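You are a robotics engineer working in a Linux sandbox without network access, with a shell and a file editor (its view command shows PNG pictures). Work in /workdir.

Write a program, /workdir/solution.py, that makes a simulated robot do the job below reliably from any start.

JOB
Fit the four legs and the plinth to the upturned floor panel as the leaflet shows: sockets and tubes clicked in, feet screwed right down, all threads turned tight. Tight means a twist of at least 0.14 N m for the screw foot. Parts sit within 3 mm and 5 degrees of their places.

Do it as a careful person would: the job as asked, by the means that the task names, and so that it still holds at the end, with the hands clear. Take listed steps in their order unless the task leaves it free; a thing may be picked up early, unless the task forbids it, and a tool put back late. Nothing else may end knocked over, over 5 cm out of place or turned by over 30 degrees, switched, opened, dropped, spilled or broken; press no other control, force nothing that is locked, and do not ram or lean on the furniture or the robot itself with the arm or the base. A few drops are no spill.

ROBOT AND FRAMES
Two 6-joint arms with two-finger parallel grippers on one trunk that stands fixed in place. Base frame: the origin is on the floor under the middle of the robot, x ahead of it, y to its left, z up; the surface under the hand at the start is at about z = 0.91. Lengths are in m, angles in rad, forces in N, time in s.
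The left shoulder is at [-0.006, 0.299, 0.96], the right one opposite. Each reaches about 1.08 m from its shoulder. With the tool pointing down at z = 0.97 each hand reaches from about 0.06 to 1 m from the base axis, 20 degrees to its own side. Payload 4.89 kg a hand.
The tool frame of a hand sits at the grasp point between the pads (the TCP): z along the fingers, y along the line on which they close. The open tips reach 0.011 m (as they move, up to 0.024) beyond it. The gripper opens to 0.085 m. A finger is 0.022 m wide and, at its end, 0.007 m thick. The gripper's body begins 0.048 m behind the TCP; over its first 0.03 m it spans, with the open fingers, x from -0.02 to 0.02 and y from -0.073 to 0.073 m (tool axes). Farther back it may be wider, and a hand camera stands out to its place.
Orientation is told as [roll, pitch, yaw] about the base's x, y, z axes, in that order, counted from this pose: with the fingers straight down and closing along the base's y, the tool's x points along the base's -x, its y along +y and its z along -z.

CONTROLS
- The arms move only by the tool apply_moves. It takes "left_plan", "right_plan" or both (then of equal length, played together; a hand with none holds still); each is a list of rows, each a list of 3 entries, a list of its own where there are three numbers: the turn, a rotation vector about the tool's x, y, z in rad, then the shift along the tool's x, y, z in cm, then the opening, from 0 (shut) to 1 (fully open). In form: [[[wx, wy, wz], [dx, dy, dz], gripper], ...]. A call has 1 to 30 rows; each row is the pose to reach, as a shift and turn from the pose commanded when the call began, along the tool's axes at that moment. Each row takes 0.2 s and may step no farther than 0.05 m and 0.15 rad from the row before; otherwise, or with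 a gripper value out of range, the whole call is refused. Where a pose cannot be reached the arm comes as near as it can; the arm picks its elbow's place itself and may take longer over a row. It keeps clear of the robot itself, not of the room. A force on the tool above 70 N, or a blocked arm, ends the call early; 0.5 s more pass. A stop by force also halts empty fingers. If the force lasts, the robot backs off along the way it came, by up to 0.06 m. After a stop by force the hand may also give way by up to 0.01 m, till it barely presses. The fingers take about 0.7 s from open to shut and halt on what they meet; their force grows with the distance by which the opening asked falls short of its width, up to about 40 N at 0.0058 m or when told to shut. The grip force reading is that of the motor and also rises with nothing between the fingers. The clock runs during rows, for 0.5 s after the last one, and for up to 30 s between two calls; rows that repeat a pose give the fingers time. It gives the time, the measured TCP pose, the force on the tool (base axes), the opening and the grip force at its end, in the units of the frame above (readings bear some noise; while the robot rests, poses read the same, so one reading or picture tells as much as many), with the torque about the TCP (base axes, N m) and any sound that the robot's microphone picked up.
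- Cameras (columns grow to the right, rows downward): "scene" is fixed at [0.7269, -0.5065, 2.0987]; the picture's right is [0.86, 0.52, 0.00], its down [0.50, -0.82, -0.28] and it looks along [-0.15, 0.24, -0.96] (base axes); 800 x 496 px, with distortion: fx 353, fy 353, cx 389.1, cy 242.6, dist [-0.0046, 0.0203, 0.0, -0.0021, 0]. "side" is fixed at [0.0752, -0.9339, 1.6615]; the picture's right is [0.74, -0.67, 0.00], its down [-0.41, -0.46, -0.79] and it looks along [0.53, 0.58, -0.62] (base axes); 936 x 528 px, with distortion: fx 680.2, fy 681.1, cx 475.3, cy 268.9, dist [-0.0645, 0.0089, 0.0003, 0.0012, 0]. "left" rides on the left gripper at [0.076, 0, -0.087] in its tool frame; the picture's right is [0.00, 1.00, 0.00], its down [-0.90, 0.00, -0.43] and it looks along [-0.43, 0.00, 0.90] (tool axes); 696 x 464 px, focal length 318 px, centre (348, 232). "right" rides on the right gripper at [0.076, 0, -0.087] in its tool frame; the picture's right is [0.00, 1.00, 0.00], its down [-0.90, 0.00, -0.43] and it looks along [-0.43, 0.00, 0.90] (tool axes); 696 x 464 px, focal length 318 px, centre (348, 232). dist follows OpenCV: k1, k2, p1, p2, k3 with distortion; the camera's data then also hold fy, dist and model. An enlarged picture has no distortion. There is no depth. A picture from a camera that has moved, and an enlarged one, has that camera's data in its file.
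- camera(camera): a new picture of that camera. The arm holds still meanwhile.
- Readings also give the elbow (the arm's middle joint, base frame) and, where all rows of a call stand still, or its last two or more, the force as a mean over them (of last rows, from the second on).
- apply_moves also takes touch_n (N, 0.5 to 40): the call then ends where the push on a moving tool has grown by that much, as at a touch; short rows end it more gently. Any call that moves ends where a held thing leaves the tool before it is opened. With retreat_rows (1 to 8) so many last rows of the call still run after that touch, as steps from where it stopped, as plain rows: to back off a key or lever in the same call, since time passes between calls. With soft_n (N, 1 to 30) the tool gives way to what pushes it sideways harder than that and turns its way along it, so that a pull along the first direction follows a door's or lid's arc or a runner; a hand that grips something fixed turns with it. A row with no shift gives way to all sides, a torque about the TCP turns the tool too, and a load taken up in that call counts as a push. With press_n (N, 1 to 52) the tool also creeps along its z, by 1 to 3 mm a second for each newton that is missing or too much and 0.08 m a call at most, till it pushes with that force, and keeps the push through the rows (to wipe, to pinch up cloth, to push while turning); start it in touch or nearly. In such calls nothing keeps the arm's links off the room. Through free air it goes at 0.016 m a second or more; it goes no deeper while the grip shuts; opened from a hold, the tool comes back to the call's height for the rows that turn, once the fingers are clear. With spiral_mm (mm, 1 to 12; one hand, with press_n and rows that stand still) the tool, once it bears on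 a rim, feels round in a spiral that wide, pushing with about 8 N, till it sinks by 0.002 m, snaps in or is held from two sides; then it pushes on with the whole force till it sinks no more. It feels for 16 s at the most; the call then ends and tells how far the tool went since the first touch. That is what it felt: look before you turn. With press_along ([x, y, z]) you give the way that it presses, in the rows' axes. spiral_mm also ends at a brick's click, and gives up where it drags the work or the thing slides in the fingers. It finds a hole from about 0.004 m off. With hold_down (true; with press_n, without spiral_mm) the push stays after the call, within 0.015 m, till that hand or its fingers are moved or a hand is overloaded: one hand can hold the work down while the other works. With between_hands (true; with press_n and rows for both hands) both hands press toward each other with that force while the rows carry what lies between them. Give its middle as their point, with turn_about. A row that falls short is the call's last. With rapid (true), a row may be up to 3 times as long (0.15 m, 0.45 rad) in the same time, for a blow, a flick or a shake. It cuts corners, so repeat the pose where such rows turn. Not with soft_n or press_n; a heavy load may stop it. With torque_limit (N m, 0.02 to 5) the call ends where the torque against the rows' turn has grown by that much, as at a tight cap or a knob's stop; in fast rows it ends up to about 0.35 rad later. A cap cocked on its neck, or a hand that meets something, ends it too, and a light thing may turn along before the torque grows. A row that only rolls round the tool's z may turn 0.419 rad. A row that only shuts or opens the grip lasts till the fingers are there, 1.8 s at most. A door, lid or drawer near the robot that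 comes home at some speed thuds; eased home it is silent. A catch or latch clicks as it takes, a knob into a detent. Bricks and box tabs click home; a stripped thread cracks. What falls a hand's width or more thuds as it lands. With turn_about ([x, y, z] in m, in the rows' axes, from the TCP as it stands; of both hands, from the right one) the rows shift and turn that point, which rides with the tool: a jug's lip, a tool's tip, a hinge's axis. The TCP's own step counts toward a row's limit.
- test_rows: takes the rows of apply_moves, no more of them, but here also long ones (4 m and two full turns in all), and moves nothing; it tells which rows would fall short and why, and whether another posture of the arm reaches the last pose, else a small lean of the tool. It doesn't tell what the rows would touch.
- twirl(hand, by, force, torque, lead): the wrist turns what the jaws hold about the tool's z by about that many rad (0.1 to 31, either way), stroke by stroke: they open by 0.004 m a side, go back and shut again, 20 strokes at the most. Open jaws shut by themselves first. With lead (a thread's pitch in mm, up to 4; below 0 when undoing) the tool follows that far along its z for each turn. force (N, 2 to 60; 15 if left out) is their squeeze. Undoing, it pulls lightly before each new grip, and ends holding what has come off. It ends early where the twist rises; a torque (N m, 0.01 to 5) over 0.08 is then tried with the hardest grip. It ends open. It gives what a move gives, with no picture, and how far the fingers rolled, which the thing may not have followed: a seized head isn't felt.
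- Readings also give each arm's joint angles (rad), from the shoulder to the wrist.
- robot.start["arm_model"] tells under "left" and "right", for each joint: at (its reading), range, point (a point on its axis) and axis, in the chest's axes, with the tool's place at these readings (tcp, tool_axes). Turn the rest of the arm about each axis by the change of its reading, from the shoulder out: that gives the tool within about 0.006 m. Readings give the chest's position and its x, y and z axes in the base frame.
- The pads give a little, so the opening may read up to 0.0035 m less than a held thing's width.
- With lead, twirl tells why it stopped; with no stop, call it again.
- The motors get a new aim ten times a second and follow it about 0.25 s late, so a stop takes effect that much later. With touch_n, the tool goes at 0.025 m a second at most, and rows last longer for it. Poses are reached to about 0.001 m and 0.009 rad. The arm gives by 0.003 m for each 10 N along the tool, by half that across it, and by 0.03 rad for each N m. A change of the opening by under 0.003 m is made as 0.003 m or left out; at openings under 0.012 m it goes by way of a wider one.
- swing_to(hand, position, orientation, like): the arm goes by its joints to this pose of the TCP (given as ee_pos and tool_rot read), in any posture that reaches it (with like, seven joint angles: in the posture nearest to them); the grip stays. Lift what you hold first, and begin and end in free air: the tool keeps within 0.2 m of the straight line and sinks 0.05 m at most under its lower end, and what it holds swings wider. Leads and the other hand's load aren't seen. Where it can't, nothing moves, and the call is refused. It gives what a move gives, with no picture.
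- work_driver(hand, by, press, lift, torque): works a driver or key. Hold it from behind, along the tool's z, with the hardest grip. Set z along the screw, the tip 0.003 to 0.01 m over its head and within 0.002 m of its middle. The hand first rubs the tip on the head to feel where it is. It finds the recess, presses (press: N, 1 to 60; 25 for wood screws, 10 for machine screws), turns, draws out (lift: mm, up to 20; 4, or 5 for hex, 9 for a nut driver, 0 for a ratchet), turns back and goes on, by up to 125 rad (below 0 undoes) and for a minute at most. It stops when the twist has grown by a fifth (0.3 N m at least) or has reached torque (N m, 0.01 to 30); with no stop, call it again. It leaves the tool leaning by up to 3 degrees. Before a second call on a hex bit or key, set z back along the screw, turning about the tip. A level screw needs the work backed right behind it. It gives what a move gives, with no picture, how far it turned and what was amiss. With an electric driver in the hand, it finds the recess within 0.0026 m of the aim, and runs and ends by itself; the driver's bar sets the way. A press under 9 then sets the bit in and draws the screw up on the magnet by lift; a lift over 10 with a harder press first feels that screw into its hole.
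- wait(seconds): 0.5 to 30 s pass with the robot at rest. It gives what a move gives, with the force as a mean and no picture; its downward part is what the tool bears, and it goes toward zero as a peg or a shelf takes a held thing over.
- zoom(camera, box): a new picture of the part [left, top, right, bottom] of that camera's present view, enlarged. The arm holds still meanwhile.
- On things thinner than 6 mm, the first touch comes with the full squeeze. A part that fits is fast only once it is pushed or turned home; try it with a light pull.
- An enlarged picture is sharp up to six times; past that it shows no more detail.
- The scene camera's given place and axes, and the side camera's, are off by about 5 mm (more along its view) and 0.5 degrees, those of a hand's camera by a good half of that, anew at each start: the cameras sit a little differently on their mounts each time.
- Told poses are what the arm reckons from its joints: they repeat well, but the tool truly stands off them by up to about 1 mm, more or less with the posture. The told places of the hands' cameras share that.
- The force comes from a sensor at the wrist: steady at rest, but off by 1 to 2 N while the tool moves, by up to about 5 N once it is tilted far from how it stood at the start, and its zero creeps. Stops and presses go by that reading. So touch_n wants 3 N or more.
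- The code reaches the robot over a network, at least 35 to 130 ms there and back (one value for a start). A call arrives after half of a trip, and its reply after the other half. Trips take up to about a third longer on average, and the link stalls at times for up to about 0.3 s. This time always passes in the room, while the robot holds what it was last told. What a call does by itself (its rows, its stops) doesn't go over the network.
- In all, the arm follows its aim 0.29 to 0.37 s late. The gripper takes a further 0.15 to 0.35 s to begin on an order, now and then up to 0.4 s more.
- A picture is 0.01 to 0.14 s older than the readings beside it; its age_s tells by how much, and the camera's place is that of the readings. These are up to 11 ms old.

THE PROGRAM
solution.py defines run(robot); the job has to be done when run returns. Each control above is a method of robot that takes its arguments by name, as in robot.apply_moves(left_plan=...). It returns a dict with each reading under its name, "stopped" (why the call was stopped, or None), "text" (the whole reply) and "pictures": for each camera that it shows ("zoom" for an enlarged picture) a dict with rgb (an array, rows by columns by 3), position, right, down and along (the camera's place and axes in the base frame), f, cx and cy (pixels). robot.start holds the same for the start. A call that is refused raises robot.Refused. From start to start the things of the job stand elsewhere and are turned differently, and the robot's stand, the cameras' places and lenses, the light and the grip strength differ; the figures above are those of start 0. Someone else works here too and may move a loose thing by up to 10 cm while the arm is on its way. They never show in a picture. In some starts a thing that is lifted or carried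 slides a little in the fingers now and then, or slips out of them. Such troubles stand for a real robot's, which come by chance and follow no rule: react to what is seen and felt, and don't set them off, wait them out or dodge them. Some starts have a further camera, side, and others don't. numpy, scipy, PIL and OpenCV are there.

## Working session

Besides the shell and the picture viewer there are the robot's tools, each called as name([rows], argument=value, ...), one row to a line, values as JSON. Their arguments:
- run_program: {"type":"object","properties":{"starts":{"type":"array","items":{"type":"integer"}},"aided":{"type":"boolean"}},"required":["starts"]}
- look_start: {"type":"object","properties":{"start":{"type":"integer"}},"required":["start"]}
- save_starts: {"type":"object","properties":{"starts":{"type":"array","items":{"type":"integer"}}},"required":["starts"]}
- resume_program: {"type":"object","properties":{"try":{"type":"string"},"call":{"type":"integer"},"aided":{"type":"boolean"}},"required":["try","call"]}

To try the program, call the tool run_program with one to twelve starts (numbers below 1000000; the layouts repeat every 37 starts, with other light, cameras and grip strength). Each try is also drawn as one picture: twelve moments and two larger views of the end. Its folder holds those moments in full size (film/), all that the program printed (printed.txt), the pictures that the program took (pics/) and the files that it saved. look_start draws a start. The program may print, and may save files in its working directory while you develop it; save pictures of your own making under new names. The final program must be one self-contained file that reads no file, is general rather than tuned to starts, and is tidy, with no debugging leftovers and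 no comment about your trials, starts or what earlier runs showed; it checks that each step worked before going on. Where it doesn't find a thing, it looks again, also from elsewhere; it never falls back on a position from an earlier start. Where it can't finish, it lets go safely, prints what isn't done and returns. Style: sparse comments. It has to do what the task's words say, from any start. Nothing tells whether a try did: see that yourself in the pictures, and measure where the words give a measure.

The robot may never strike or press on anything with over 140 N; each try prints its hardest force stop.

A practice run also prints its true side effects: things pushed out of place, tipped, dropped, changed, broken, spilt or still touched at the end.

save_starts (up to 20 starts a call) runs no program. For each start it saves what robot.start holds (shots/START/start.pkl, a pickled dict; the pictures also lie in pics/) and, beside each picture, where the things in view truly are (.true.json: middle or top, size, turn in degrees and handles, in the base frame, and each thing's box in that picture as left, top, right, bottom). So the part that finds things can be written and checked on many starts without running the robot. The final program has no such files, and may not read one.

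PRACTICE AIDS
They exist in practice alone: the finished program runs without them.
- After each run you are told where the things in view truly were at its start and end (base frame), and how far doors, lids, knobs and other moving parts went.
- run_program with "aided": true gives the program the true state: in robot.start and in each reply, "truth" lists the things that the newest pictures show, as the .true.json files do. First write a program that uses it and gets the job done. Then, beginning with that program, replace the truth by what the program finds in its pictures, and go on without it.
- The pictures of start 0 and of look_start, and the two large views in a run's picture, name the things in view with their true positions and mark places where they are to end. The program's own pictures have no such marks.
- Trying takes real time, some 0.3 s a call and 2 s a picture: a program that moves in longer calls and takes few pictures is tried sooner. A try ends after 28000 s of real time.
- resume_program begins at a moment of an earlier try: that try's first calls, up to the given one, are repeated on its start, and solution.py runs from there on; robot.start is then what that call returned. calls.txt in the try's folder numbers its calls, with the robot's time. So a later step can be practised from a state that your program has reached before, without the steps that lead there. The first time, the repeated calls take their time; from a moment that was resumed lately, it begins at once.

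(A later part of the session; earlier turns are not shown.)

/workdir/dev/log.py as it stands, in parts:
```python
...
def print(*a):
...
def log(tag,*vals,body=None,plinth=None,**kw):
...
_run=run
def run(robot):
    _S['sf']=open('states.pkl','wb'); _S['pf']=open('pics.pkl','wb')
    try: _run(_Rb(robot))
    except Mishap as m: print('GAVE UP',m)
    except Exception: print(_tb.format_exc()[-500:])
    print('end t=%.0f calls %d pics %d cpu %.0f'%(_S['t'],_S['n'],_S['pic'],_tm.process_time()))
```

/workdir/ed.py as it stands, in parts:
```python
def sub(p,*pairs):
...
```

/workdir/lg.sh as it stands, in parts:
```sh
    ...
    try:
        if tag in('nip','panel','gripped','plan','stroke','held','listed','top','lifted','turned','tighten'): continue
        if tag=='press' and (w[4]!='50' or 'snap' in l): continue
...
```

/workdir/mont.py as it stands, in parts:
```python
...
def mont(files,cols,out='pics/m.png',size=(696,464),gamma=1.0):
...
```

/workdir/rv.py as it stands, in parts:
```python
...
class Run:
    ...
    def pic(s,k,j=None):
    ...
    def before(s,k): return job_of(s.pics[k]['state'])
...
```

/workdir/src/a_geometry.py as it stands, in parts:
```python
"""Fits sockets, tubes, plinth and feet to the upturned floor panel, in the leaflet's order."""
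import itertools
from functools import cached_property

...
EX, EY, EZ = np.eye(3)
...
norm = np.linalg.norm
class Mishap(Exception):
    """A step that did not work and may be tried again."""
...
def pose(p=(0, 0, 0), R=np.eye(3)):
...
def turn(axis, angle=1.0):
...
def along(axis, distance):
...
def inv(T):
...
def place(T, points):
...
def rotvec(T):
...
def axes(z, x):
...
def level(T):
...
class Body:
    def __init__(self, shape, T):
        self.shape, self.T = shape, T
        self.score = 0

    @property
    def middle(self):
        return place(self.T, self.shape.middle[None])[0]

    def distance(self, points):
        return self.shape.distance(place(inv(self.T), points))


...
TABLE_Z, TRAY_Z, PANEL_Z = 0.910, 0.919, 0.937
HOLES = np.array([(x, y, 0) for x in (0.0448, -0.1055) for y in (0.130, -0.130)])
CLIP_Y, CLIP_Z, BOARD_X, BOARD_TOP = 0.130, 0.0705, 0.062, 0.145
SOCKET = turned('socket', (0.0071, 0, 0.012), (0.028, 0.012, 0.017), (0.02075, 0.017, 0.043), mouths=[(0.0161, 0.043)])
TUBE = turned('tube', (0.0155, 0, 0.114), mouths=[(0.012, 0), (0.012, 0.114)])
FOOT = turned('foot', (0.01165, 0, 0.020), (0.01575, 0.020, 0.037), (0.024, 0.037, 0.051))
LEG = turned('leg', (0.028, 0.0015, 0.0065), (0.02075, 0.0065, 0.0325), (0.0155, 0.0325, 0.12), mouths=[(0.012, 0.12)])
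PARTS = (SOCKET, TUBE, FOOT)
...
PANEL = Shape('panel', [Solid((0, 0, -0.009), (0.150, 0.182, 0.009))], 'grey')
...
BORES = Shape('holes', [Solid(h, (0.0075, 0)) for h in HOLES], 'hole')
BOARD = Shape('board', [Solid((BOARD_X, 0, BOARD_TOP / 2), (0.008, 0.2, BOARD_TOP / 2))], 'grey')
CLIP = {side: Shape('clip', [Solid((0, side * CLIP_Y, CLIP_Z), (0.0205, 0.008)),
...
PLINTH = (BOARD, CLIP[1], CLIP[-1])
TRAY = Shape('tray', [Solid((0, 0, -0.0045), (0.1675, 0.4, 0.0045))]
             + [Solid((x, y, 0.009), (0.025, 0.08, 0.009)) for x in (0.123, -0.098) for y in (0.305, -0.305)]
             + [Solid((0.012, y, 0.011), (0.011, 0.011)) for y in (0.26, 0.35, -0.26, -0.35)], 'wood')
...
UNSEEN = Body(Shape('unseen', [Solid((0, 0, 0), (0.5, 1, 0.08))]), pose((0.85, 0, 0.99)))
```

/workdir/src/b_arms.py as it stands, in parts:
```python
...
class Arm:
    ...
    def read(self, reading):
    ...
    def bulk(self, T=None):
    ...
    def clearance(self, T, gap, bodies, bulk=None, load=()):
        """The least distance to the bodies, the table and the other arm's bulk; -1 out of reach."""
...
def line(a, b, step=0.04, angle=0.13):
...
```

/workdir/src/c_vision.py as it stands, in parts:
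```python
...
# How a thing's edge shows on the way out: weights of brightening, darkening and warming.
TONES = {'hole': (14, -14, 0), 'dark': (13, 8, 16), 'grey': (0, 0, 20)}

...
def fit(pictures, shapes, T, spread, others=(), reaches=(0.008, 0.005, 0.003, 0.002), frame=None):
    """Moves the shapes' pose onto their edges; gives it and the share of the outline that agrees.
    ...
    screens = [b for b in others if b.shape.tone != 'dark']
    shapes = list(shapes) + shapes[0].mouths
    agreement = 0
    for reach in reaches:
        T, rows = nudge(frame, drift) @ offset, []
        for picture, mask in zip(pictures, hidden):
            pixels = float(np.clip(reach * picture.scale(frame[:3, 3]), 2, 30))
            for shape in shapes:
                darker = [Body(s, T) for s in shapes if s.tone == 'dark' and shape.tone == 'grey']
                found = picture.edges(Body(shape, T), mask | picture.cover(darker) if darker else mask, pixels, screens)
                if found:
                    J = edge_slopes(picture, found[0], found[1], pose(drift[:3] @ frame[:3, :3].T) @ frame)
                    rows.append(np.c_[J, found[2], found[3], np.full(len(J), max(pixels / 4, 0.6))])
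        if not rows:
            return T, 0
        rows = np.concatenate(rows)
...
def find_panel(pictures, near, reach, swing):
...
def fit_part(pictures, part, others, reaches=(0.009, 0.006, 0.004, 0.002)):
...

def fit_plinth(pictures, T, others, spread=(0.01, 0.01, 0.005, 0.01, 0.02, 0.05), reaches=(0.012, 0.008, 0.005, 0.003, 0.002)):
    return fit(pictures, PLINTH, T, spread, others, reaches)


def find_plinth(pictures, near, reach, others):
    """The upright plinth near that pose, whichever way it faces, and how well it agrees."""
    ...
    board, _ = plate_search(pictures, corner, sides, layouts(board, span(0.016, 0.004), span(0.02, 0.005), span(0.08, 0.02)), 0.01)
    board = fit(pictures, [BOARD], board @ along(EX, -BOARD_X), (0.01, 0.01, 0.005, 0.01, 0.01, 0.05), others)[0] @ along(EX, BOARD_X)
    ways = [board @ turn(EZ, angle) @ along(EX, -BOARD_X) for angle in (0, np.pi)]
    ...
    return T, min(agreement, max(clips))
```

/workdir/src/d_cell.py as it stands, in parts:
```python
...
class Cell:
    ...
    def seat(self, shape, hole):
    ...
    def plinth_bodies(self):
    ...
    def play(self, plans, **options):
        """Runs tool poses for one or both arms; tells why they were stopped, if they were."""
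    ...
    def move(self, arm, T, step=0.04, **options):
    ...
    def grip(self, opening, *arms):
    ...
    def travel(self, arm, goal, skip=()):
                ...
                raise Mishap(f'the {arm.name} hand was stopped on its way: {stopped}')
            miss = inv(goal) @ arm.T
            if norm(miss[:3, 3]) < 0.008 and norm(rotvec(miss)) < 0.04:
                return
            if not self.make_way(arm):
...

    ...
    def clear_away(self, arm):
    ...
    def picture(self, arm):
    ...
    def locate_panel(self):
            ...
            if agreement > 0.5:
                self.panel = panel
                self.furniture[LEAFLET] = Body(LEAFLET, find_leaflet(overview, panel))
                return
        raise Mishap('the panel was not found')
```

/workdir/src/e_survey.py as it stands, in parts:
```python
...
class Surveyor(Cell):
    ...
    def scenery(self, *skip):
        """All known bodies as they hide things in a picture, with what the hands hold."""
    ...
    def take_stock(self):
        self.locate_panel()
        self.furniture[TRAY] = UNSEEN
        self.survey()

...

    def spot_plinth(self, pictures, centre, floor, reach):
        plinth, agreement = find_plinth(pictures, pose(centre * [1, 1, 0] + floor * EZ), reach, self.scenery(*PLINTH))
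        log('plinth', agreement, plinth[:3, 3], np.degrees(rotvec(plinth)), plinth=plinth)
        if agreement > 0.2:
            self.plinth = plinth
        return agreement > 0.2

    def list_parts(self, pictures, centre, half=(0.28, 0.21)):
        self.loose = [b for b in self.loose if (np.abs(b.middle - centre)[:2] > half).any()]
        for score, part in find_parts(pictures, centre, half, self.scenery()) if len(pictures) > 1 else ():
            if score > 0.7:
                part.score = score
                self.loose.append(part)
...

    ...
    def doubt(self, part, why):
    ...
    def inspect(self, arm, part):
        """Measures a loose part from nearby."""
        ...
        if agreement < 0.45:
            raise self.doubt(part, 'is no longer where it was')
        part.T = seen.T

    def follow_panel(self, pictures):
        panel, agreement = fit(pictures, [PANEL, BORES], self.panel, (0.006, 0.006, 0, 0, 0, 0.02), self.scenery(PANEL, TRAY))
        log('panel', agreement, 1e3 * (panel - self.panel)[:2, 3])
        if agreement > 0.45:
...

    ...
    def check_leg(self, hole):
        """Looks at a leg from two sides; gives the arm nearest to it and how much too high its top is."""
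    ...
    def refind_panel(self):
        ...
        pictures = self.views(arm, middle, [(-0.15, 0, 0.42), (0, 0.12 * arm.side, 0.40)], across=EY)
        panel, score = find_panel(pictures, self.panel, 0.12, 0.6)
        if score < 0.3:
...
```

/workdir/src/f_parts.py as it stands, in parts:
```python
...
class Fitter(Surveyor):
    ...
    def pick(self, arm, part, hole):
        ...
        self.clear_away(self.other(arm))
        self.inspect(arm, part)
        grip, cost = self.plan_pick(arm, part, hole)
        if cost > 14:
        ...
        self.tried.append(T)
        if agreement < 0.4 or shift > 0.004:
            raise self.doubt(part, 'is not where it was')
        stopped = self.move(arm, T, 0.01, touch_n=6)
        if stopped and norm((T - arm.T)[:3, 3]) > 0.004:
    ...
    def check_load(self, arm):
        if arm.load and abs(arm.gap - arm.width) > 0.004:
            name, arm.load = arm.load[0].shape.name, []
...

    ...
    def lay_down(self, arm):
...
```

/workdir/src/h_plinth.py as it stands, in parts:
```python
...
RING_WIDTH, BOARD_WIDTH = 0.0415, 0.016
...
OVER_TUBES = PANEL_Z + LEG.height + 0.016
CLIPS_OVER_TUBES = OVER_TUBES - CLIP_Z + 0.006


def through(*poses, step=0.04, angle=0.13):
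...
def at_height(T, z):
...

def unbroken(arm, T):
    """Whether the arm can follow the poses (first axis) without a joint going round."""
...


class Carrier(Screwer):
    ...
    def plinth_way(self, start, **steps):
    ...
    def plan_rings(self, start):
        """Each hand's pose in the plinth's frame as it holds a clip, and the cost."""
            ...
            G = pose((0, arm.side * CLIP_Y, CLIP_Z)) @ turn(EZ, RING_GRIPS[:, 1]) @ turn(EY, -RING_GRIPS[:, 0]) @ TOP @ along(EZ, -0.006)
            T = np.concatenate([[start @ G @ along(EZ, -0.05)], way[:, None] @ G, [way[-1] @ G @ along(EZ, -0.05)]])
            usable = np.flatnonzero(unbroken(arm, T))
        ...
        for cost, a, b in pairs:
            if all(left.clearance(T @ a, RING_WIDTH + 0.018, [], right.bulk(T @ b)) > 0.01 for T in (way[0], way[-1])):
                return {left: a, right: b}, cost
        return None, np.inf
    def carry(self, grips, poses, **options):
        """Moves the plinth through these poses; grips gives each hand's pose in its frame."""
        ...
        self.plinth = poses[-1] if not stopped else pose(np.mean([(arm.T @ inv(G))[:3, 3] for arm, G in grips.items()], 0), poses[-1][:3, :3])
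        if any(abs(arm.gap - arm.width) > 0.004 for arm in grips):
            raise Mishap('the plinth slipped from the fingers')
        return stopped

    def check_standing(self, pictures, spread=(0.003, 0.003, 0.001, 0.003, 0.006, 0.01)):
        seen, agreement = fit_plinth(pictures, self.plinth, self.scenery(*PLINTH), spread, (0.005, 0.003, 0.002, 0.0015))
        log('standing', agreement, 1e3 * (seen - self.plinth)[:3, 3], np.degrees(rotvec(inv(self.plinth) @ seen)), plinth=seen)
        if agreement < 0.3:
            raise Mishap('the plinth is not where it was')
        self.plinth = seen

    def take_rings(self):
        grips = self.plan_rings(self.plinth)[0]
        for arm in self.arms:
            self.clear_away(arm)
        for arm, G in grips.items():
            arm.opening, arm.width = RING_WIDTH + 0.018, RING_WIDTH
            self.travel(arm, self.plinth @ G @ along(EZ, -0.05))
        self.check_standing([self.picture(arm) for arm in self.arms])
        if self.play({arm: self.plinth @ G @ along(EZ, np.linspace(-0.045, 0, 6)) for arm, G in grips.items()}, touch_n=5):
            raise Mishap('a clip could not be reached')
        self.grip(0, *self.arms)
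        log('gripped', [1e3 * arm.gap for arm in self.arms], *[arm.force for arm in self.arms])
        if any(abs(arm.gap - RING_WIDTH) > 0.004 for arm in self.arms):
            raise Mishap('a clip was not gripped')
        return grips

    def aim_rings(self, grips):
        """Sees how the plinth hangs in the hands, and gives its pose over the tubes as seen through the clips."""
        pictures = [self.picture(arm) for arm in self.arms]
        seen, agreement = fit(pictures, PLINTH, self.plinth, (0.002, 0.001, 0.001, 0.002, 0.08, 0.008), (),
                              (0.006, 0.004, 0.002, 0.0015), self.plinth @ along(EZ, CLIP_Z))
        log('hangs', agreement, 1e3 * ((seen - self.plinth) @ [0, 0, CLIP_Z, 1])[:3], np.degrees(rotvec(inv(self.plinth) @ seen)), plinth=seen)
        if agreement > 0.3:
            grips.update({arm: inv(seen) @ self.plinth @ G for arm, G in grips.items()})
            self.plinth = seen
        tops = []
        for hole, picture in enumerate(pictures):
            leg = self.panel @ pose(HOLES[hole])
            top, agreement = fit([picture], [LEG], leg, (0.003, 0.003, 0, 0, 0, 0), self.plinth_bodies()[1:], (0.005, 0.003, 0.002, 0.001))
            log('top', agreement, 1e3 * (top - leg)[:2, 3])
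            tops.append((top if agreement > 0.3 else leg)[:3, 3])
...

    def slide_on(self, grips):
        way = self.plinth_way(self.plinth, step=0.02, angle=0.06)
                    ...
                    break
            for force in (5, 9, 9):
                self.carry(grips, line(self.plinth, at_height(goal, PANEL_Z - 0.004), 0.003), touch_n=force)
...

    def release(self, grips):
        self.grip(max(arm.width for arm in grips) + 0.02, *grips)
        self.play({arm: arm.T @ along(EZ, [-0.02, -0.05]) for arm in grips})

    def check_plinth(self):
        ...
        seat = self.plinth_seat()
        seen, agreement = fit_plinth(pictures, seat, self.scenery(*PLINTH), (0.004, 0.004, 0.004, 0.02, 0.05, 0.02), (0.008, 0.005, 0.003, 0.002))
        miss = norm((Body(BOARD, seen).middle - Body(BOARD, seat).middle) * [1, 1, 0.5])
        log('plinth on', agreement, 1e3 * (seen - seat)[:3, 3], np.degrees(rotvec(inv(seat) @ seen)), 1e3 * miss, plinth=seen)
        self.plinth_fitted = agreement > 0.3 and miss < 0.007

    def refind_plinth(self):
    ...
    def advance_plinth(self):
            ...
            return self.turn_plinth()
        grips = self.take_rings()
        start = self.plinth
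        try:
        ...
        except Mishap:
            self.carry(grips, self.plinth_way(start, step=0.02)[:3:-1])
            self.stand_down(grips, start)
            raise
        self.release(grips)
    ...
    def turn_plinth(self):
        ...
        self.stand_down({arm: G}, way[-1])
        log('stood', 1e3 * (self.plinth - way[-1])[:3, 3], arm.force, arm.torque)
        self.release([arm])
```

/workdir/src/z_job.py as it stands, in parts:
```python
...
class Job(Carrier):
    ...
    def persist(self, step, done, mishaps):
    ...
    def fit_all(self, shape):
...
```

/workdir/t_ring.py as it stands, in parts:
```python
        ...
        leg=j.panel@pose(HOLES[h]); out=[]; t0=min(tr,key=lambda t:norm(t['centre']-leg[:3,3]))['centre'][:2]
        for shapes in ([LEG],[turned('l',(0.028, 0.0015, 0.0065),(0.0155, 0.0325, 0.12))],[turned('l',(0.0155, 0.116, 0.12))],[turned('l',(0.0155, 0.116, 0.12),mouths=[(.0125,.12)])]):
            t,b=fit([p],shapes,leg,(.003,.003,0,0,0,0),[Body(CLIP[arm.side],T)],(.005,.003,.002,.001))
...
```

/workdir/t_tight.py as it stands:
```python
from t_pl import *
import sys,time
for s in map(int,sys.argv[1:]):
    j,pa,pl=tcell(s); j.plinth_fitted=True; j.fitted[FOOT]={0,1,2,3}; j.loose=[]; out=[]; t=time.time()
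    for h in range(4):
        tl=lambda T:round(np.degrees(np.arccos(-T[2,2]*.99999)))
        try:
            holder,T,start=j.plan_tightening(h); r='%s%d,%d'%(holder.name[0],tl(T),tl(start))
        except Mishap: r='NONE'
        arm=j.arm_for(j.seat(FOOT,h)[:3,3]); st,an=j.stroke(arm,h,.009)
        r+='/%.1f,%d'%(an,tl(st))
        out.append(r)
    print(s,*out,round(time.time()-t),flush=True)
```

```bash
cd /workdir && awk '{n=substr($2,2)+0} n>=255' runs/020_start8/log.txt | head -16 | cut -c1-150; grep -n "plinth\|stood\|turn \|!!" runs/020_start28/log.txt | head -22 | cut -c1-150
```

```text
 530.3 #256 p73 panel 0.82 [3.7, -2.0] PERR [-5.4, 3.3]
 550.8 #265 p77 plinth 0.46 [1.01, 0.03, 0.91] [1.2, -0.3, 178.8] ERR [-2.4, 1.9, -0.1] yaw 88.9/89.0 tilt 0
 550.8 #265 p77 turn left 20.0 [-0.0, 21.0, 0.0] [-0.07, 0.1] 52
 561.9 #268 p78 standing 0.4 [-0.03, 1.57, -0.31] [-0.01, -0.0, -0.05] ERR [-2.4, 3.5, -0.4] yaw 88.8/89.0 tilt 0
 570.5 #271 p78 pinched 16.0 [-0.6, -0.3, 3.2] [0.0, -0.29, 0.17]
 572.8 #272 p78 lifted [-1.3, 0.0, -5.8] [0.05, 0.04, 0.02]
 583.8 #274 p78 turned [-0.5, 0.1, -6.0] [-0.08, -0.07, 0.0]
 586.5 #276 p78 stood [0.5, -0.4, 7.1] [-0.1, -0.2, -5.3] [-0.02, 0.0, 0.02]
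 594.0 #282 p80 panel 0.73 [3.2, 2.9] PERR [-4.7, -1.7]
 607.6 #291 p84 plinth 0.09 [0.53, 0.07, 0.94] [0.3, -0.2, -19.9] ERR [-42.2, -46.1, 6.6] yaw -109.9/-90.0 tilt 0
 632.7 #301 p88 plinth 0.18 [0.72, 0.01, 0.93] [1.37, 1.04, -0.66] ERR [149.6, -93.5, -8.6] yaw -90.6/-90.0 tilt 0
 652.6 #311 p92 plinth 0.13 [0.7, 0.01, 0.93] [0.0, 2.4, 176.9] ERR [71.6, -85.8, -6.0] yaw 87.0/-90.0 tilt 0
 652.6 #311 !! Trying again: the plinth was not found standing.
 662.0 #316 p94 panel 0.78 [2.91, 2.94] PERR [-4.5, -1.8]
 675.6 #325 p98 plinth 0.09 [0.53, 0.07, 0.94] [-0.2, -0.6, -20.2] ERR [-42.0, -41.2, 5.5] yaw -110.2/-90.0 tilt 0
 700.9 #335 p102 plinth 0.13 [0.71, -0.03, 0.92] [1.12, -0.78, -0.82] ERR [138.9, -137.2, -14.5] yaw -90.8/-90.0 tilt 0
1:  95.7 #52 p22 plinth 0.49 [1.07, -0.13, 0.92] [0.9, -0.4, 175.9] ERR [-0.8, 0.5, -1.1] yaw 85.9/86.0 tilt 0
31: 228.5 #105 !! Trying again: a socket slipped from the fingers.
105: 648.6 #290 p76 plinth 0.34 [1.08, -0.13, 0.91] [1.0, -4.4, 176.3] ERR [0.5, 0.0, -8.0] yaw 86.4/86.0 tilt 0
106: 648.6 #290 p76 turn right 35.0 [0.0, 28.0, -0.0] [0.16, 0.0] 10
111: 676.9 #300 p77 stood [0.0, 0.0, -6.0] [0.7, -1.8, -1.7] [0.31, 0.03, 0.1]
113: 714.6 #318 p83 plinth 0.4 [0.95, -0.14, 0.93] [1.6, -1.2, 179.8] ERR [-0.9, 0.6, -5.0] yaw 89.8/90.0 tilt 0
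114: 714.6 #318 p83 turn right 54.0 [-0.0, -0.0, 0.0] [0.02, 0.05] 21
116: 731.8 #322 !! Trying again: the board could not be reached.
118: 769.7 #339 p90 plinth 0.44 [0.95, -0.15, 0.93] [0.1, -0.3, 179.9] ERR [-1.5, 0.1, -2.5] yaw 89.9/90.0 tilt 0
119: 769.7 #339 p90 turn right 45.0 [0.0, -0.0, 0.0] [0.02, 0.05] 25
123: 792.0 #346 !! Trying again: the plinth slipped from the fingers.
125: 833.6 #364 p97 plinth 0.14 [0.92, -0.15, 0.97] [1.0, -1.1, 171.5] ERR [-32.7, 3.8, 36.8] yaw 81.5/90.0 tilt 0
126: 861.3 #374 p101 plinth 0.17 [0.97, -0.14, 0.92] [0.1, 0.1, -173.5] ERR [23.5, 7.6, -15.5] yaw -263.5/90.0 tilt 0
127: 885.0 #385 p105 plinth 0.4 [0.95, -0.15, 0.93] [-1.4, 0.1, 179.4] ERR [-0.5, 1.6, -2.4] yaw 89.4/90.0 tilt 0
128: 885.0 #385 p105 turn right 45.0 [-0.0, 0.0, -0.0] [0.02, 0.05] 21
133: 913.5 #395 p106 stood [0.93, -1.33, 1.24] [0.2, -1.9, -0.8] [-0.01, 0.0, 0.18]
135: 947.2 #413 p112 plinth 0.44 [0.8, -0.1, 0.93] [0.4, 0.1, 179.5] ERR [-1.3, 0.3, -1.6] yaw 89.5/90.0 tilt 0
136: 947.2 #413 p112 turn right 0.26 [0.0, -0.0, -0.0] [-0.07, -0.1] 51
141: 975.1 #423 p113 stood [0.46, -0.63, -2.58] [0.9, 0.2, -4.1] [0.0, 0.16, 0.0]
143:1011.0 #441 p119 plinth 0.64 [0.72, -0.25, 0.93] [-0.11, 0.3, -0.12] ERR [-0.5, -0.3, -2.5] yaw -90.1/-90.0 tilt 0
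152:1058.7 #463 p125 plinth on 0.71 [1.2, -0.4, -3.7] [0.21, 0.27, 0.13] 2.58 ERR [0.4, 1.1, -3.4] yaw -89.8/-90.0 tilt 0
154:1072.2 #468 !! Trying again: a foot cannot be gripped as it lies.
```

```bash
cd /workdir && cat > t_v.py <<'E'
from rv import *
import sys
ims=[]
for a in sys.argv[1:]:
    run,ks=a.split(':'); r=Run(run)
    for k in map(int,ks.split(',')):
        im=(255*(r.pic(k).rgb/255)**.7).astype(np.uint8).copy(); cv2.putText(im,run[-7:]+' %d'%k,(5,25),0,.8,(0,255,255),2); ims.append(im)
mont(ims,2 if len(ims)<5 else 3,size=(696,464) if len(ims)<5 else (540,360))
E
python3 t_v.py 020_start8:81,82,83,84 020_start28:94,96
```

```text
(no output)
```

View /workdir/pics/m.png

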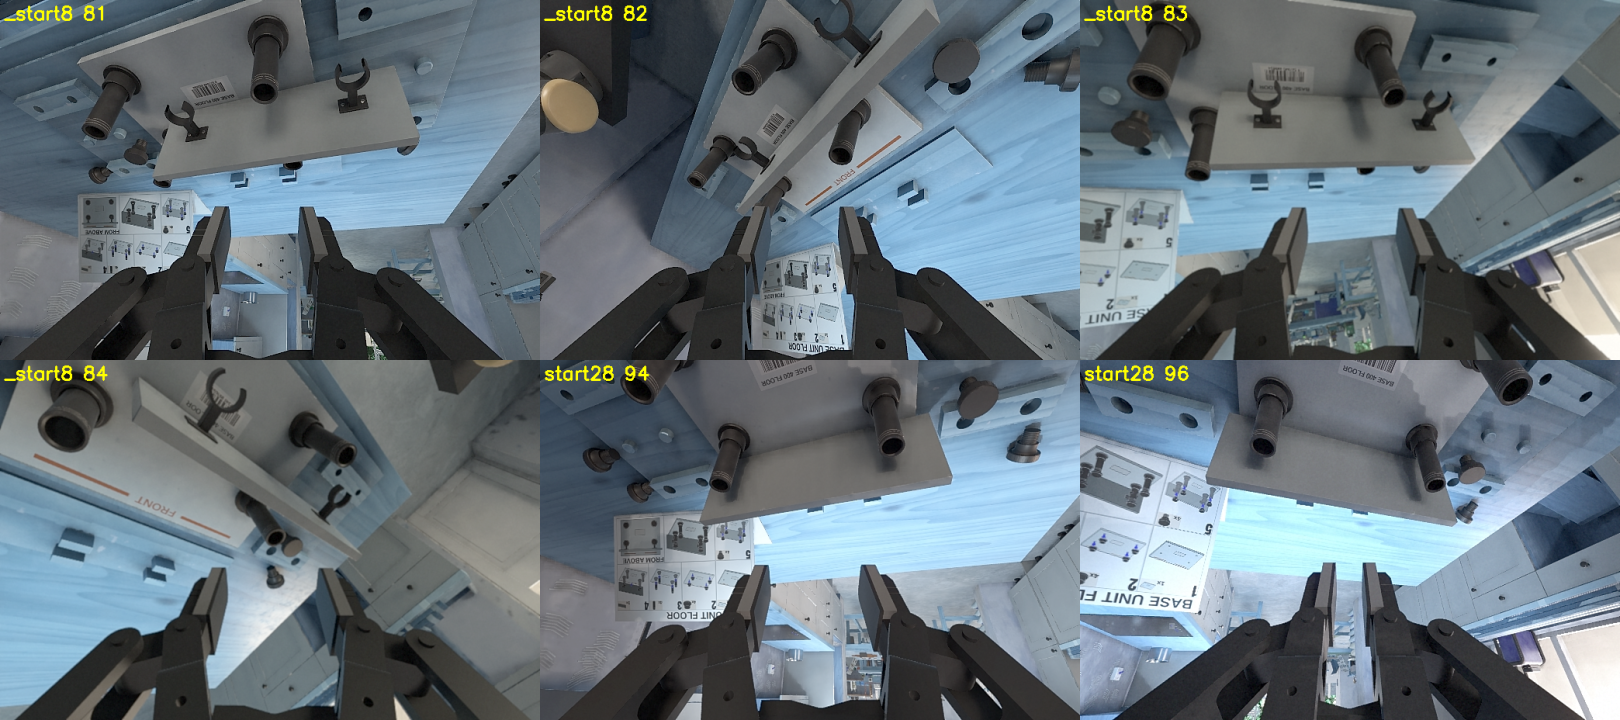

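```bash
cd /workdir && cat > t_park.py <<'E'
from rv import *
cases=[('020_start8',(81,82,83,84)),('020_start8',(74,75,76,77)),('020_start28',(73,74,75,76)),('020_start28',(80,81,82,83)),('020_start28',(94,95,96,97)),('020_start28',(109,110,111,112)),('020_start28',(116,117,118,119)),('020_start3',(71,72,73,74)),('020_start0',(101,102,103,104))]
runs={}
rng=np.random.default_rng(0)
for run,ks in cases:
    r=runs.get(run) or Run(run); runs={run:r}
    j=r.before(ks[0]); P=[r.pic(k) for k in ks]
    c=[t for t in r.pics[ks[-1]]['truth'] if t['name']=='plinth board'][0]
    floor=PANEL_Z if c['centre'][2]>1.0 else TRAY_Z
    out=[]
    for tone in ((0,0,20),(8,8,20),(14,14,20)):
        TONES['board']=tone; BOARD.tone='grey'; TONES['grey']=tone
        T0=level(at_height(j.plinth,floor)); res=[]
        for d in ((0,0,0),(.008,-.008,.03),(.05,.04,.1)):
            T,a=fit_plinth(P,pose((d[0],d[1],0))@T0@turn(EZ,d[2]),j.scenery(*PLINTH),(.01,.01,.001,.004,.01,.05),(.016,.012,.008,.005,.003,.002))
            cl=fit(P,PLINTH[1:],T,np.full(6,.001),j.scenery(*PLINTH)+[Body(BOARD,T)],(.003,.002))[1]
            e=1e3*(place(T,np.array([[.0285,0,.0725]]))[0]-c['centre'])
            res.append('%.2f/%.2f e%.0f'%(a,cl,norm(e)))
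        out.append(' '.join(res))
    print(run[4:],ks[0],' | '.join(out),flush=True)
E
python3 t_park.py
```

```text
start8 81 0.63/0.71 e2 0.63/0.71 e2 0.12/0.15 e61 | 0.75/0.71 e1 0.75/0.71 e1 0.16/0.15 e59 | 0.77/0.71 e1 0.77/0.71 e1 0.19/0.16 e58
start8 74 0.46/0.68 e3 0.46/0.67 e3 0.06/0.06 e56 | 0.51/0.68 e3 0.51/0.68 e3 0.11/0.06 e55 | 0.52/0.69 e3 0.52/0.69 e3 0.12/0.07 e55
start28 73 0.43/0.70 e2 0.43/0.69 e2 0.09/0.05 e57 | 0.49/0.69 e1 0.49/0.69 e1 0.12/0.04 e58 | 0.41/0.29 e14 0.51/0.69 e1 0.14/0.04 e59
start28 80 0.43/0.65 e3 0.42/0.67 e3 0.10/0.17 e61 | 0.57/0.71 e2 0.57/0.71 e2 0.13/0.22 e61 | 0.57/0.71 e1 0.57/0.70 e1 0.16/0.22 e62
start28 94 0.44/0.72 e3 0.35/0.69 e1 0.13/0.11 e66 | 0.59/0.74 e2 0.59/0.75 e2 0.18/0.10 e69 | 0.60/0.75 e1 0.60/0.74 e1 0.22/0.11 e70
start28 109 0.44/0.66 e2 0.44/0.67 e2 0.13/0.24 e65 | 0.60/0.71 e1 0.60/0.71 e1 0.15/0.20 e63 | 0.62/0.70 e1 0.62/0.71 e1 0.17/0.20 e62
start28 116 0.64/0.73 e2 0.64/0.73 e2 0.13/0.16 e66 | 0.77/0.73 e1 0.77/0.73 e1 0.18/0.16 e65 | 0.78/0.73 e1 0.78/0.73 e1 0.21/0.16 e65
start3 71 0.61/0.70 e2 0.60/0.71 e2 0.11/0.13 e68 | 0.73/0.70 e1 0.73/0.70 e1 0.14/0.13 e67 | 0.76/0.70 e1 0.76/0.70 e1 0.16/0.14 e67
start0 101 0.63/0.66 e2 0.63/0.66 e2 0.10/0.16 e62 | 0.67/0.66 e1 0.67/0.66 e1 0.12/0.16 e62 | 0.68/0.65 e1 0.68/0.66 e1 0.13/0.15 e62
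```

```bash
cd /workdir && cat > t_pan.py <<'E'
from rv import *
cases=[('020_start0',(99,100)),('020_start3',(62,63)),('020_start3',(69,70)),('020_start3',(93,94)),('020_start8',(72,73)),('020_start8',(79,80)),('020_start28',(71,72)),('020_start28',(91,92))]
runs={}
for run,ks in cases:
    r=runs.get(run) or Run(run); runs={run:r}
    j=r.before(ks[0]); P=[r.pic(k) for k in ks]
    c=[t for t in r.pics[ks[-1]]['truth'] if t['name']=='unit floor panel'][0]
    found,score=find_panel(P,j.panel,.12,.6); out=[]
    for reaches in ((0.008, 0.005, 0.003, 0.002),(.014,.01,.007,.005,.003,.002)):
      for T in (j.panel,found,along(EX,.008)@found):
        p,a=fit(P,[PANEL,BORES],T,(.006,.006,0,0,0,.02),j.scenery(PANEL,TRAY),reaches)
        out.append('%.2f %s'%(a,(1e3*(p[:2,3]-c['centre'][:2])).round(1).tolist()))
      out.append('|')
    print(run[4:],ks[0],round(score,2),*out,flush=True)
E
python3 t_pan.py
```

```text
start0 99 0.81 0.75 [-3.1, -1.8] 0.54 [-11.1, -1.9] 0.74 [-3.1, -1.8] | 0.75 [-3.1, -1.8] 0.75 [-3.1, -1.8] 0.75 [-3.1, -1.8] |
start3 62 0.75 0.72 [-2.1, -1.7] 0.72 [-2.1, -1.7] 0.72 [-2.1, -1.7] | 0.72 [-2.0, -1.7] 0.72 [-2.1, -1.7] 0.72 [-2.1, -1.7] |
start3 69 0.7 0.74 [-1.5, -2.2] 0.74 [-1.5, -2.3] 0.74 [-1.5, -2.3] | 0.74 [-1.5, -2.3] 0.74 [-1.6, -2.2] 0.74 [-1.5, -2.3] |
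start3 93 0.69 0.71 [0.4, -1.4] 0.71 [0.4, -1.4] 0.71 [0.4, -1.4] | 0.71 [0.4, -1.4] 0.71 [0.4, -1.4] 0.71 [0.4, -1.4] |
start8 72 0.81 0.83 [-1.7, 1.3] 0.83 [-1.7, 1.3] 0.83 [-1.7, 1.3] | 0.83 [-1.7, 1.3] 0.83 [-1.7, 1.3] 0.83 [-1.7, 1.3] |
start8 79 0.72 0.74 [-1.5, 1.2] 0.74 [-1.5, 1.2] 0.74 [-1.5, 1.2] | 0.74 [-1.5, 1.2] 0.74 [-1.5, 1.2] 0.74 [-1.5, 1.2] |
start28 71 0.76 0.78 [-1.5, 0.3] 0.77 [-1.5, 0.4] 0.78 [-1.2, 0.3] | 0.77 [-1.6, 0.3] 0.77 [-1.6, 0.4] 0.77 [-1.5, 0.4] |
start28 91 0.49 0.80 [-1.6, 1.1] 0.80 [-1.6, 1.1] 0.25 [5.4, -0.8] | 0.80 [-1.6, 1.1] 0.80 [-1.6, 1.1] 0.80 [-1.6, 1.1] |
```

```bash
cd /workdir && python3 - <<'E'
from ed import sub
sub('a_geometry.py',
("(0.0155, 0.0325, 0.12), mouths=[(0.012, 0.12)])","(0.0155, 0.0325, 0.12))"),
("(0.008, 0.2, BOARD_TOP / 2))], 'grey')","(0.008, 0.2, BOARD_TOP / 2))], 'board')"))
sub('c_vision.py',
("'grey': (0, 0, 20)}","'grey': (0, 0, 20), 'board': (8, 8, 20)}"),
("if s.tone == 'dark' and shape.tone == 'grey']","if s.tone == 'dark' and shape is BOARD]"),
(("def fit_plinth(","def find_plinth("),'''def fit_plinth(pictures, T, others, spread=(0.01, 0.01, 0.001, 0.004, 0.01, 0.05), reaches=(0.016, 0.012, 0.008, 0.005, 0.003, 0.002)):
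    """The plinth's pose, and how well both its outline and its clips agree."""
    T, agreement = fit(pictures, PLINTH, T, spread, others, reaches)
    return T, min(agreement, fit(pictures, PLINTH[1:], T, np.full(6, 0.001), others + [Body(BOARD, T)], (0.003, 0.002))[1])


'''),
(("    board = fit(pictures, [BOARD], board",None),'''    board = fit(pictures, [BOARD], board @ along(EX, -BOARD_X), (0.01, 0.01, 0.002, 0.004, 0.01, 0.05), others)[0] @ along(EX, BOARD_X)
    return max((fit_plinth(pictures, board @ turn(EZ, angle) @ along(EX, -BOARD_X), others) for angle in (0, np.pi)), key=lambda f: f[1])
'''))
sub('e_survey.py',
(("    def spot_plinth(","    def list_parts("),'''    def spot_plinth(self, pictures, centre, floor, reach):
        others, agreement = self.scenery(*PLINTH), 0
        if self.plinth is not None:
            plinth, agreement = fit_plinth(pictures, level(self.plinth), others)
        if agreement < 0.4:
            plinth, agreement = find_plinth(pictures, pose(centre * [1, 1, 0] + floor * EZ), reach, others)
        log('plinth', agreement, plinth[:3, 3], np.degrees(rotvec(plinth)), plinth=plinth)
        if agreement > 0.3:
            self.plinth = plinth
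        return agreement > 0.3

'''),
("""            raise self.doubt(part, 'is no longer where it was')
        part.T = seen.T
""","""            raise self.doubt(part, 'is no longer where it was')
        part.T = seen.T
        return pictures
"""),
(("    def follow_panel(","        log('panel'"),'''    def follow_panel(self, pictures, *guesses):
        reaches = (0.014, 0.01) * bool(guesses) + (0.008, 0.005, 0.003, 0.002)
        panel, agreement = max((fit(pictures, [PANEL, BORES], T, (0.006, 0.006, 0, 0, 0, 0.02), self.scenery(PANEL, TRAY), reaches)
                                for T in (self.panel, *guesses)), key=lambda f: f[1])
'''),
("""            self.panel = panel

    def follow_leg""","""            self.panel = panel
        return agreement > 0.45

    def follow_leg"""),
(("        panel, score = find_panel(pictures, self.panel, 0.12, 0.6)",None),'''        before = self.panel
        if not self.follow_panel(pictures, find_panel(pictures, before, 0.12, 0.6)[0]):
            raise Mishap('the panel is not where it was')
        self.shifted |= norm(self.panel[:2, 3] - before[:2, 3]) > 0.01
'''))
sub('f_parts.py',
("        self.inspect(arm, part)\n","        pictures = self.inspect(arm, part)\n"),
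("""        if agreement < 0.4 or shift > 0.004:
            raise self.doubt(part, 'is not where it was')
""","""        if agreement < 0.4 or shift > 0.009:
            raise self.doubt(part, 'is not where it was')
        if shift > 0.002:
            T = fit_part(pictures + [picture] * 2, part, self.scenery(part), (0.005, 0.003, 0.002))[0].T @ inv(part.T) @ T
"""))
sub('h_plinth.py',
("CLIPS_OVER_TUBES = OVER_TUBES - CLIP_Z + 0.006\n","CLIPS_OVER_TUBES = OVER_TUBES - CLIP_Z + 0.006\nSTAND_OFF = along(EZ, -0.05)\n"),
("[[start @ G @ along(EZ, -0.05)], way[:, None] @ G, [way[-1] @ G @ along(EZ, -0.05)]]","[[start @ G @ STAND_OFF], way[:, None] @ G, [way[-1] @ G @ STAND_OFF]]"),
("""            if all(left.clearance(T @ a, RING_WIDTH + 0.018, [], right.bulk(T @ b)) > 0.01 for T in (way[0], way[-1])):
""","""            if all(left.clearance(T @ a @ back, RING_WIDTH + 0.018, [], right.bulk(T @ b @ back)) > 0.012
                   for T in (way[0], way[-1]) for back in (STAND_OFF, pose())):
"""),
("""        if any(abs(arm.gap - arm.width) > 0.004 for arm in grips):
            raise Mishap('the plinth slipped""","""        if not all(arm.holds for arm in grips):
            raise Mishap('the plinth slipped"""),
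(("    def check_standing(","    def aim_rings("),'''    def check_standing(self, pictures, spread=(0.003, 0.003, 0.001, 0.003, 0.006, 0.01)):
        seen, agreement = fit(pictures, PLINTH, self.plinth, spread, self.scenery(*PLINTH), (0.005, 0.003, 0.002, 0.0015))
        log('standing', agreement, 1e3 * (seen - self.plinth)[:3, 3], np.degrees(rotvec(inv(self.plinth) @ seen)), plinth=seen)
        if agreement < 0.35:
            raise Mishap('the plinth is not where it was')
        self.plinth = seen

    def measure_front_legs(self):
        tops = []
        for hole in (0, 1):
            self.check_leg(hole)
            tops.append(self.seat(TUBE, hole)[:3, 3])
        self.panel = between(tops, PANEL_Z) @ along(EX, -HOLES[0, 0])

    def take_rings(self):
        grips = self.plan_rings(self.plinth)[0]
        if grips is None:
            raise Mishap('the clips cannot be reached')
        goals = {arm: self.plinth @ G @ STAND_OFF for arm, G in grips.items()}
        for arm in self.arms:
            self.clear_away(arm)
        for arm in self.arms + self.arms[:1]:
            arm.opening, arm.width = RING_WIDTH + 0.018, RING_WIDTH
            if not arm.is_at(goals[arm]):
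                self.travel(arm, goals[arm])
        if not all(arm.is_at(goals[arm]) for arm in self.arms):
            raise Mishap("the hands are in each other's way")
        self.check_standing([self.picture(arm) for arm in self.arms])
        if self.play({arm: self.plinth @ G @ along(EZ, np.linspace(-0.045, 0, 6)) for arm, G in grips.items()}, touch_n=5):
            raise Mishap('a clip could not be reached')
        self.grip(0, *self.arms)
        log('gripped', [1e3 * arm.gap for arm in self.arms], *[arm.force for arm in self.arms])
        if not all(arm.holds for arm in self.arms):
            raise Mishap('a clip was not gripped')
        return grips

'''),
("(0.002, 0.001, 0.001, 0.002, 0.08, 0.008), ()","(0.002, 0.001, 0.0001, 0.001, 0.08, 0.008), ()"),
(("            top, agreement = fit([picture], [LEG]","    def slide_on("),'''            top, agreement = fit([picture], [LEG], leg, (0.003, 0.003, 0, 0, 0, 0), self.plinth_bodies()[1:], (0.007, 0.005, 0.003, 0.002, 0.001))
            log('top', agreement, 1e3 * (top - leg)[:2, 3])
            tops.append((top if agreement > 0.4 else leg)[:3, 3])
        return between(tops, CLIPS_OVER_TUBES)

    def lower(self, grips, T):
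        """Lowers the plinth to that pose, or until it rests on something; tells how much too high it is."""
        for _ in range(3):
            height = self.plinth[2, 3]
            self.carry(grips, line(self.plinth, along(EZ, -0.005) @ T, 0.003), touch_n=8)
            log('lowered plinth', 1e3 * (self.plinth - T)[2, 3], *[arm.force for arm in grips])
            if (self.plinth - T)[2, 3] < 0.003 or height - self.plinth[2, 3] < 0.001:
                break
        return (self.plinth - T)[2, 3]

'''),
(("            for force in (5, 9, 9):","    def release("),'''            if self.lower(grips, at_height(goal, PANEL_Z)) < 0.012:
                return
            self.carry(grips, line(self.plinth, goal, 0.01))
        raise Mishap('the clips do not go over the tubes')

    def stand_down(self, grips, T):
        self.carry(grips, line(self.plinth, along(EZ, 0.012) @ T, 0.02))
        self.lower(grips, T)
        self.release(grips)
        self.plinth = at_height(self.plinth, T[2, 3])

    def put_back(self, grips, start):
        """Stands the plinth where it was taken; if a hand has lost it, sets it down where it is."""
        if all(arm.holds for arm in grips):
            height = self.plinth_way(start)[:, 2, 3].max()
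            self.carry(grips, through(self.plinth, at_height(self.plinth, height), at_height(start, height), step=0.02, angle=0.06)[1:])
            return self.stand_down(grips, start)
        for arm in grips:
            if arm.holds:
                self.move(arm, at_height(arm.T, TRAY_Z + CLIP_Z), 0.004, touch_n=8)
        self.release(grips)

'''),
("self.play({arm: arm.T @ along(EZ, [-0.02, -0.05]) for arm in grips})","self.play({arm: line(arm.T, arm.T @ STAND_OFF, 0.02) for arm in grips})"),
("(0.004, 0.004, 0.004, 0.02, 0.05, 0.02), (0.008","(0.004, 0.004, 0.002, 0.02, 0.05, 0.02), (0.008"),
("""        self.plinth_fitted = agreement > 0.3 and miss < 0.007
""","""        if agreement < 0.35 or miss > 0.006:
            raise Mishap('the plinth does not sit in its place')
        self.plinth_fitted = True
"""),
("""        grips = self.take_rings()
        start = self.plinth""","""        self.measure_front_legs()
        grips = self.take_rings()
        start = self.plinth"""),
("""            self.carry(grips, self.plinth_way(start, step=0.02)[:3:-1])
            self.stand_down(grips, start)
""","""            self.put_back(grips, start)
"""),
("""        log('stood', 1e3 * (self.plinth - way[-1])[:3, 3], arm.force, arm.torque)
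        self.release([arm])
""",""),
("def unbroken(",'''def between(tops, z):
    """The plinth's pose at that height with its clips over these two points."""
    return at_height(pose(np.mean(tops, 0), axes(EZ, np.cross(tops[0] - tops[1], EZ))), z)


def unbroken('''))
sub('b_arms.py',
("""    @property
    def rest(self):""",'''    def is_at(self, T):
        miss = inv(T) @ self.T
        return norm(miss[:3, 3]) < 0.008 and norm(rotvec(miss)) < 0.04

    @property
    def holds(self):
        return abs(self.gap - self.width) < 0.004

    @property
    def rest(self):'''))
sub('d_cell.py',
("""            miss = inv(goal) @ arm.T
            if norm(miss[:3, 3]) < 0.008 and norm(rotvec(miss)) < 0.04:
""","""            if arm.is_at(goal):
"""))
sub('f_parts.py',("        if arm.load and abs(arm.gap - arm.width) > 0.004:","        if arm.load and not arm.holds:"))
sub('z_job.py',("            if arm.load and abs(arm.gap - arm.width) > 0.004:","            if arm.load and not arm.holds:"),
(("\n\ndef run(robot):",None),'''
    def finish(self):
        """Lays down what is held, takes the hands away and tells what is not done."""
        for arm in self.arms:
            with contextlib.suppress(Mishap):
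                if arm.load:
                    self.lay_down(arm)
            with contextlib.suppress(Mishap):
                self.clear_away(arm)
        undone = [f'{shape.name} {hole + 1}' for shape in PARTS for hole in range(len(HOLES)) if (shape, hole) not in self.secured]
        undone += [] if self.plinth_fitted else ['plinth']
        print('Not done: ' + ', '.join(undone) + '.' if undone else 'All parts are fitted.')


def run(robot):
    job = Job(robot)
    try:
        job.persist(job.take_stock, lambda: job.panel is not None and not job.shifted, 3)
        job.fit_all(SOCKET)
        job.fit_all(TUBE)
        job.persist(job.advance_plinth, lambda: job.plinth_fitted, 6)
        job.fit_all(FOOT)
    except Mishap as mishap:
        print(f'Giving up: {mishap}.')
    job.finish()
'''))
sub('a_geometry.py',("import itertools\n","import contextlib\nimport itertools\n"))
sub('e_survey.py',("        self.furniture[TRAY] = UNSEEN\n","        self.furniture[TRAY], self.shifted = UNSEEN, True\n"))
E
sed -i 's/    except Mishap as m: print(.GAVE UP.,m)\n//' dev/log.py
sed -i "s/if tag in('nip','panel'/if tag=='lowered' and w[4]=='plinth' and num(5)<3: continue\n        if tag=='plinth' and w[4]!='on' and num(4)>.45: continue\n        if tag in('nip','panel'/" lg.sh
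./build.sh dev/log.py; python3 -c "import ast;ast.parse(open('solution.py').read())"; cat build.sh; timeout 500 python3 t_pl.py | awk '{printf "%s:%s ", $1, $6} END{print ""}' | cut -c1-700
```

```text
2024 solution.py
#!/bin/bash
# usage: build.sh [dev hook files...]
cd /workdir && cat src/*.py "$@" > solution.py && python3 -m py_compile solution.py && wc -l solution.py
0:-0.03] 1:1.39 2:-0.04] 3:] 4:-0.01] 5:-0.15] 6:inf 7:inf 8:inf 9:-0.06] 10:inf 11:-0.05] 12:-0.08] 13:-0.01] 14:1.46 15:] 16:-0.1 17:1.55 18:1.36 19:-0.07] 20:-0.09] 21:-0.01] 22:-0. 23:-0.15] 24:1.59 25:inf 26:-0.05] 27:-0.04] 28:-0.13] 29:inf 30:-0.12] 31:1.33 32:-0.04] 33:-0.03] 34:-0.04] 35:-0.04] 36:1.33 
```

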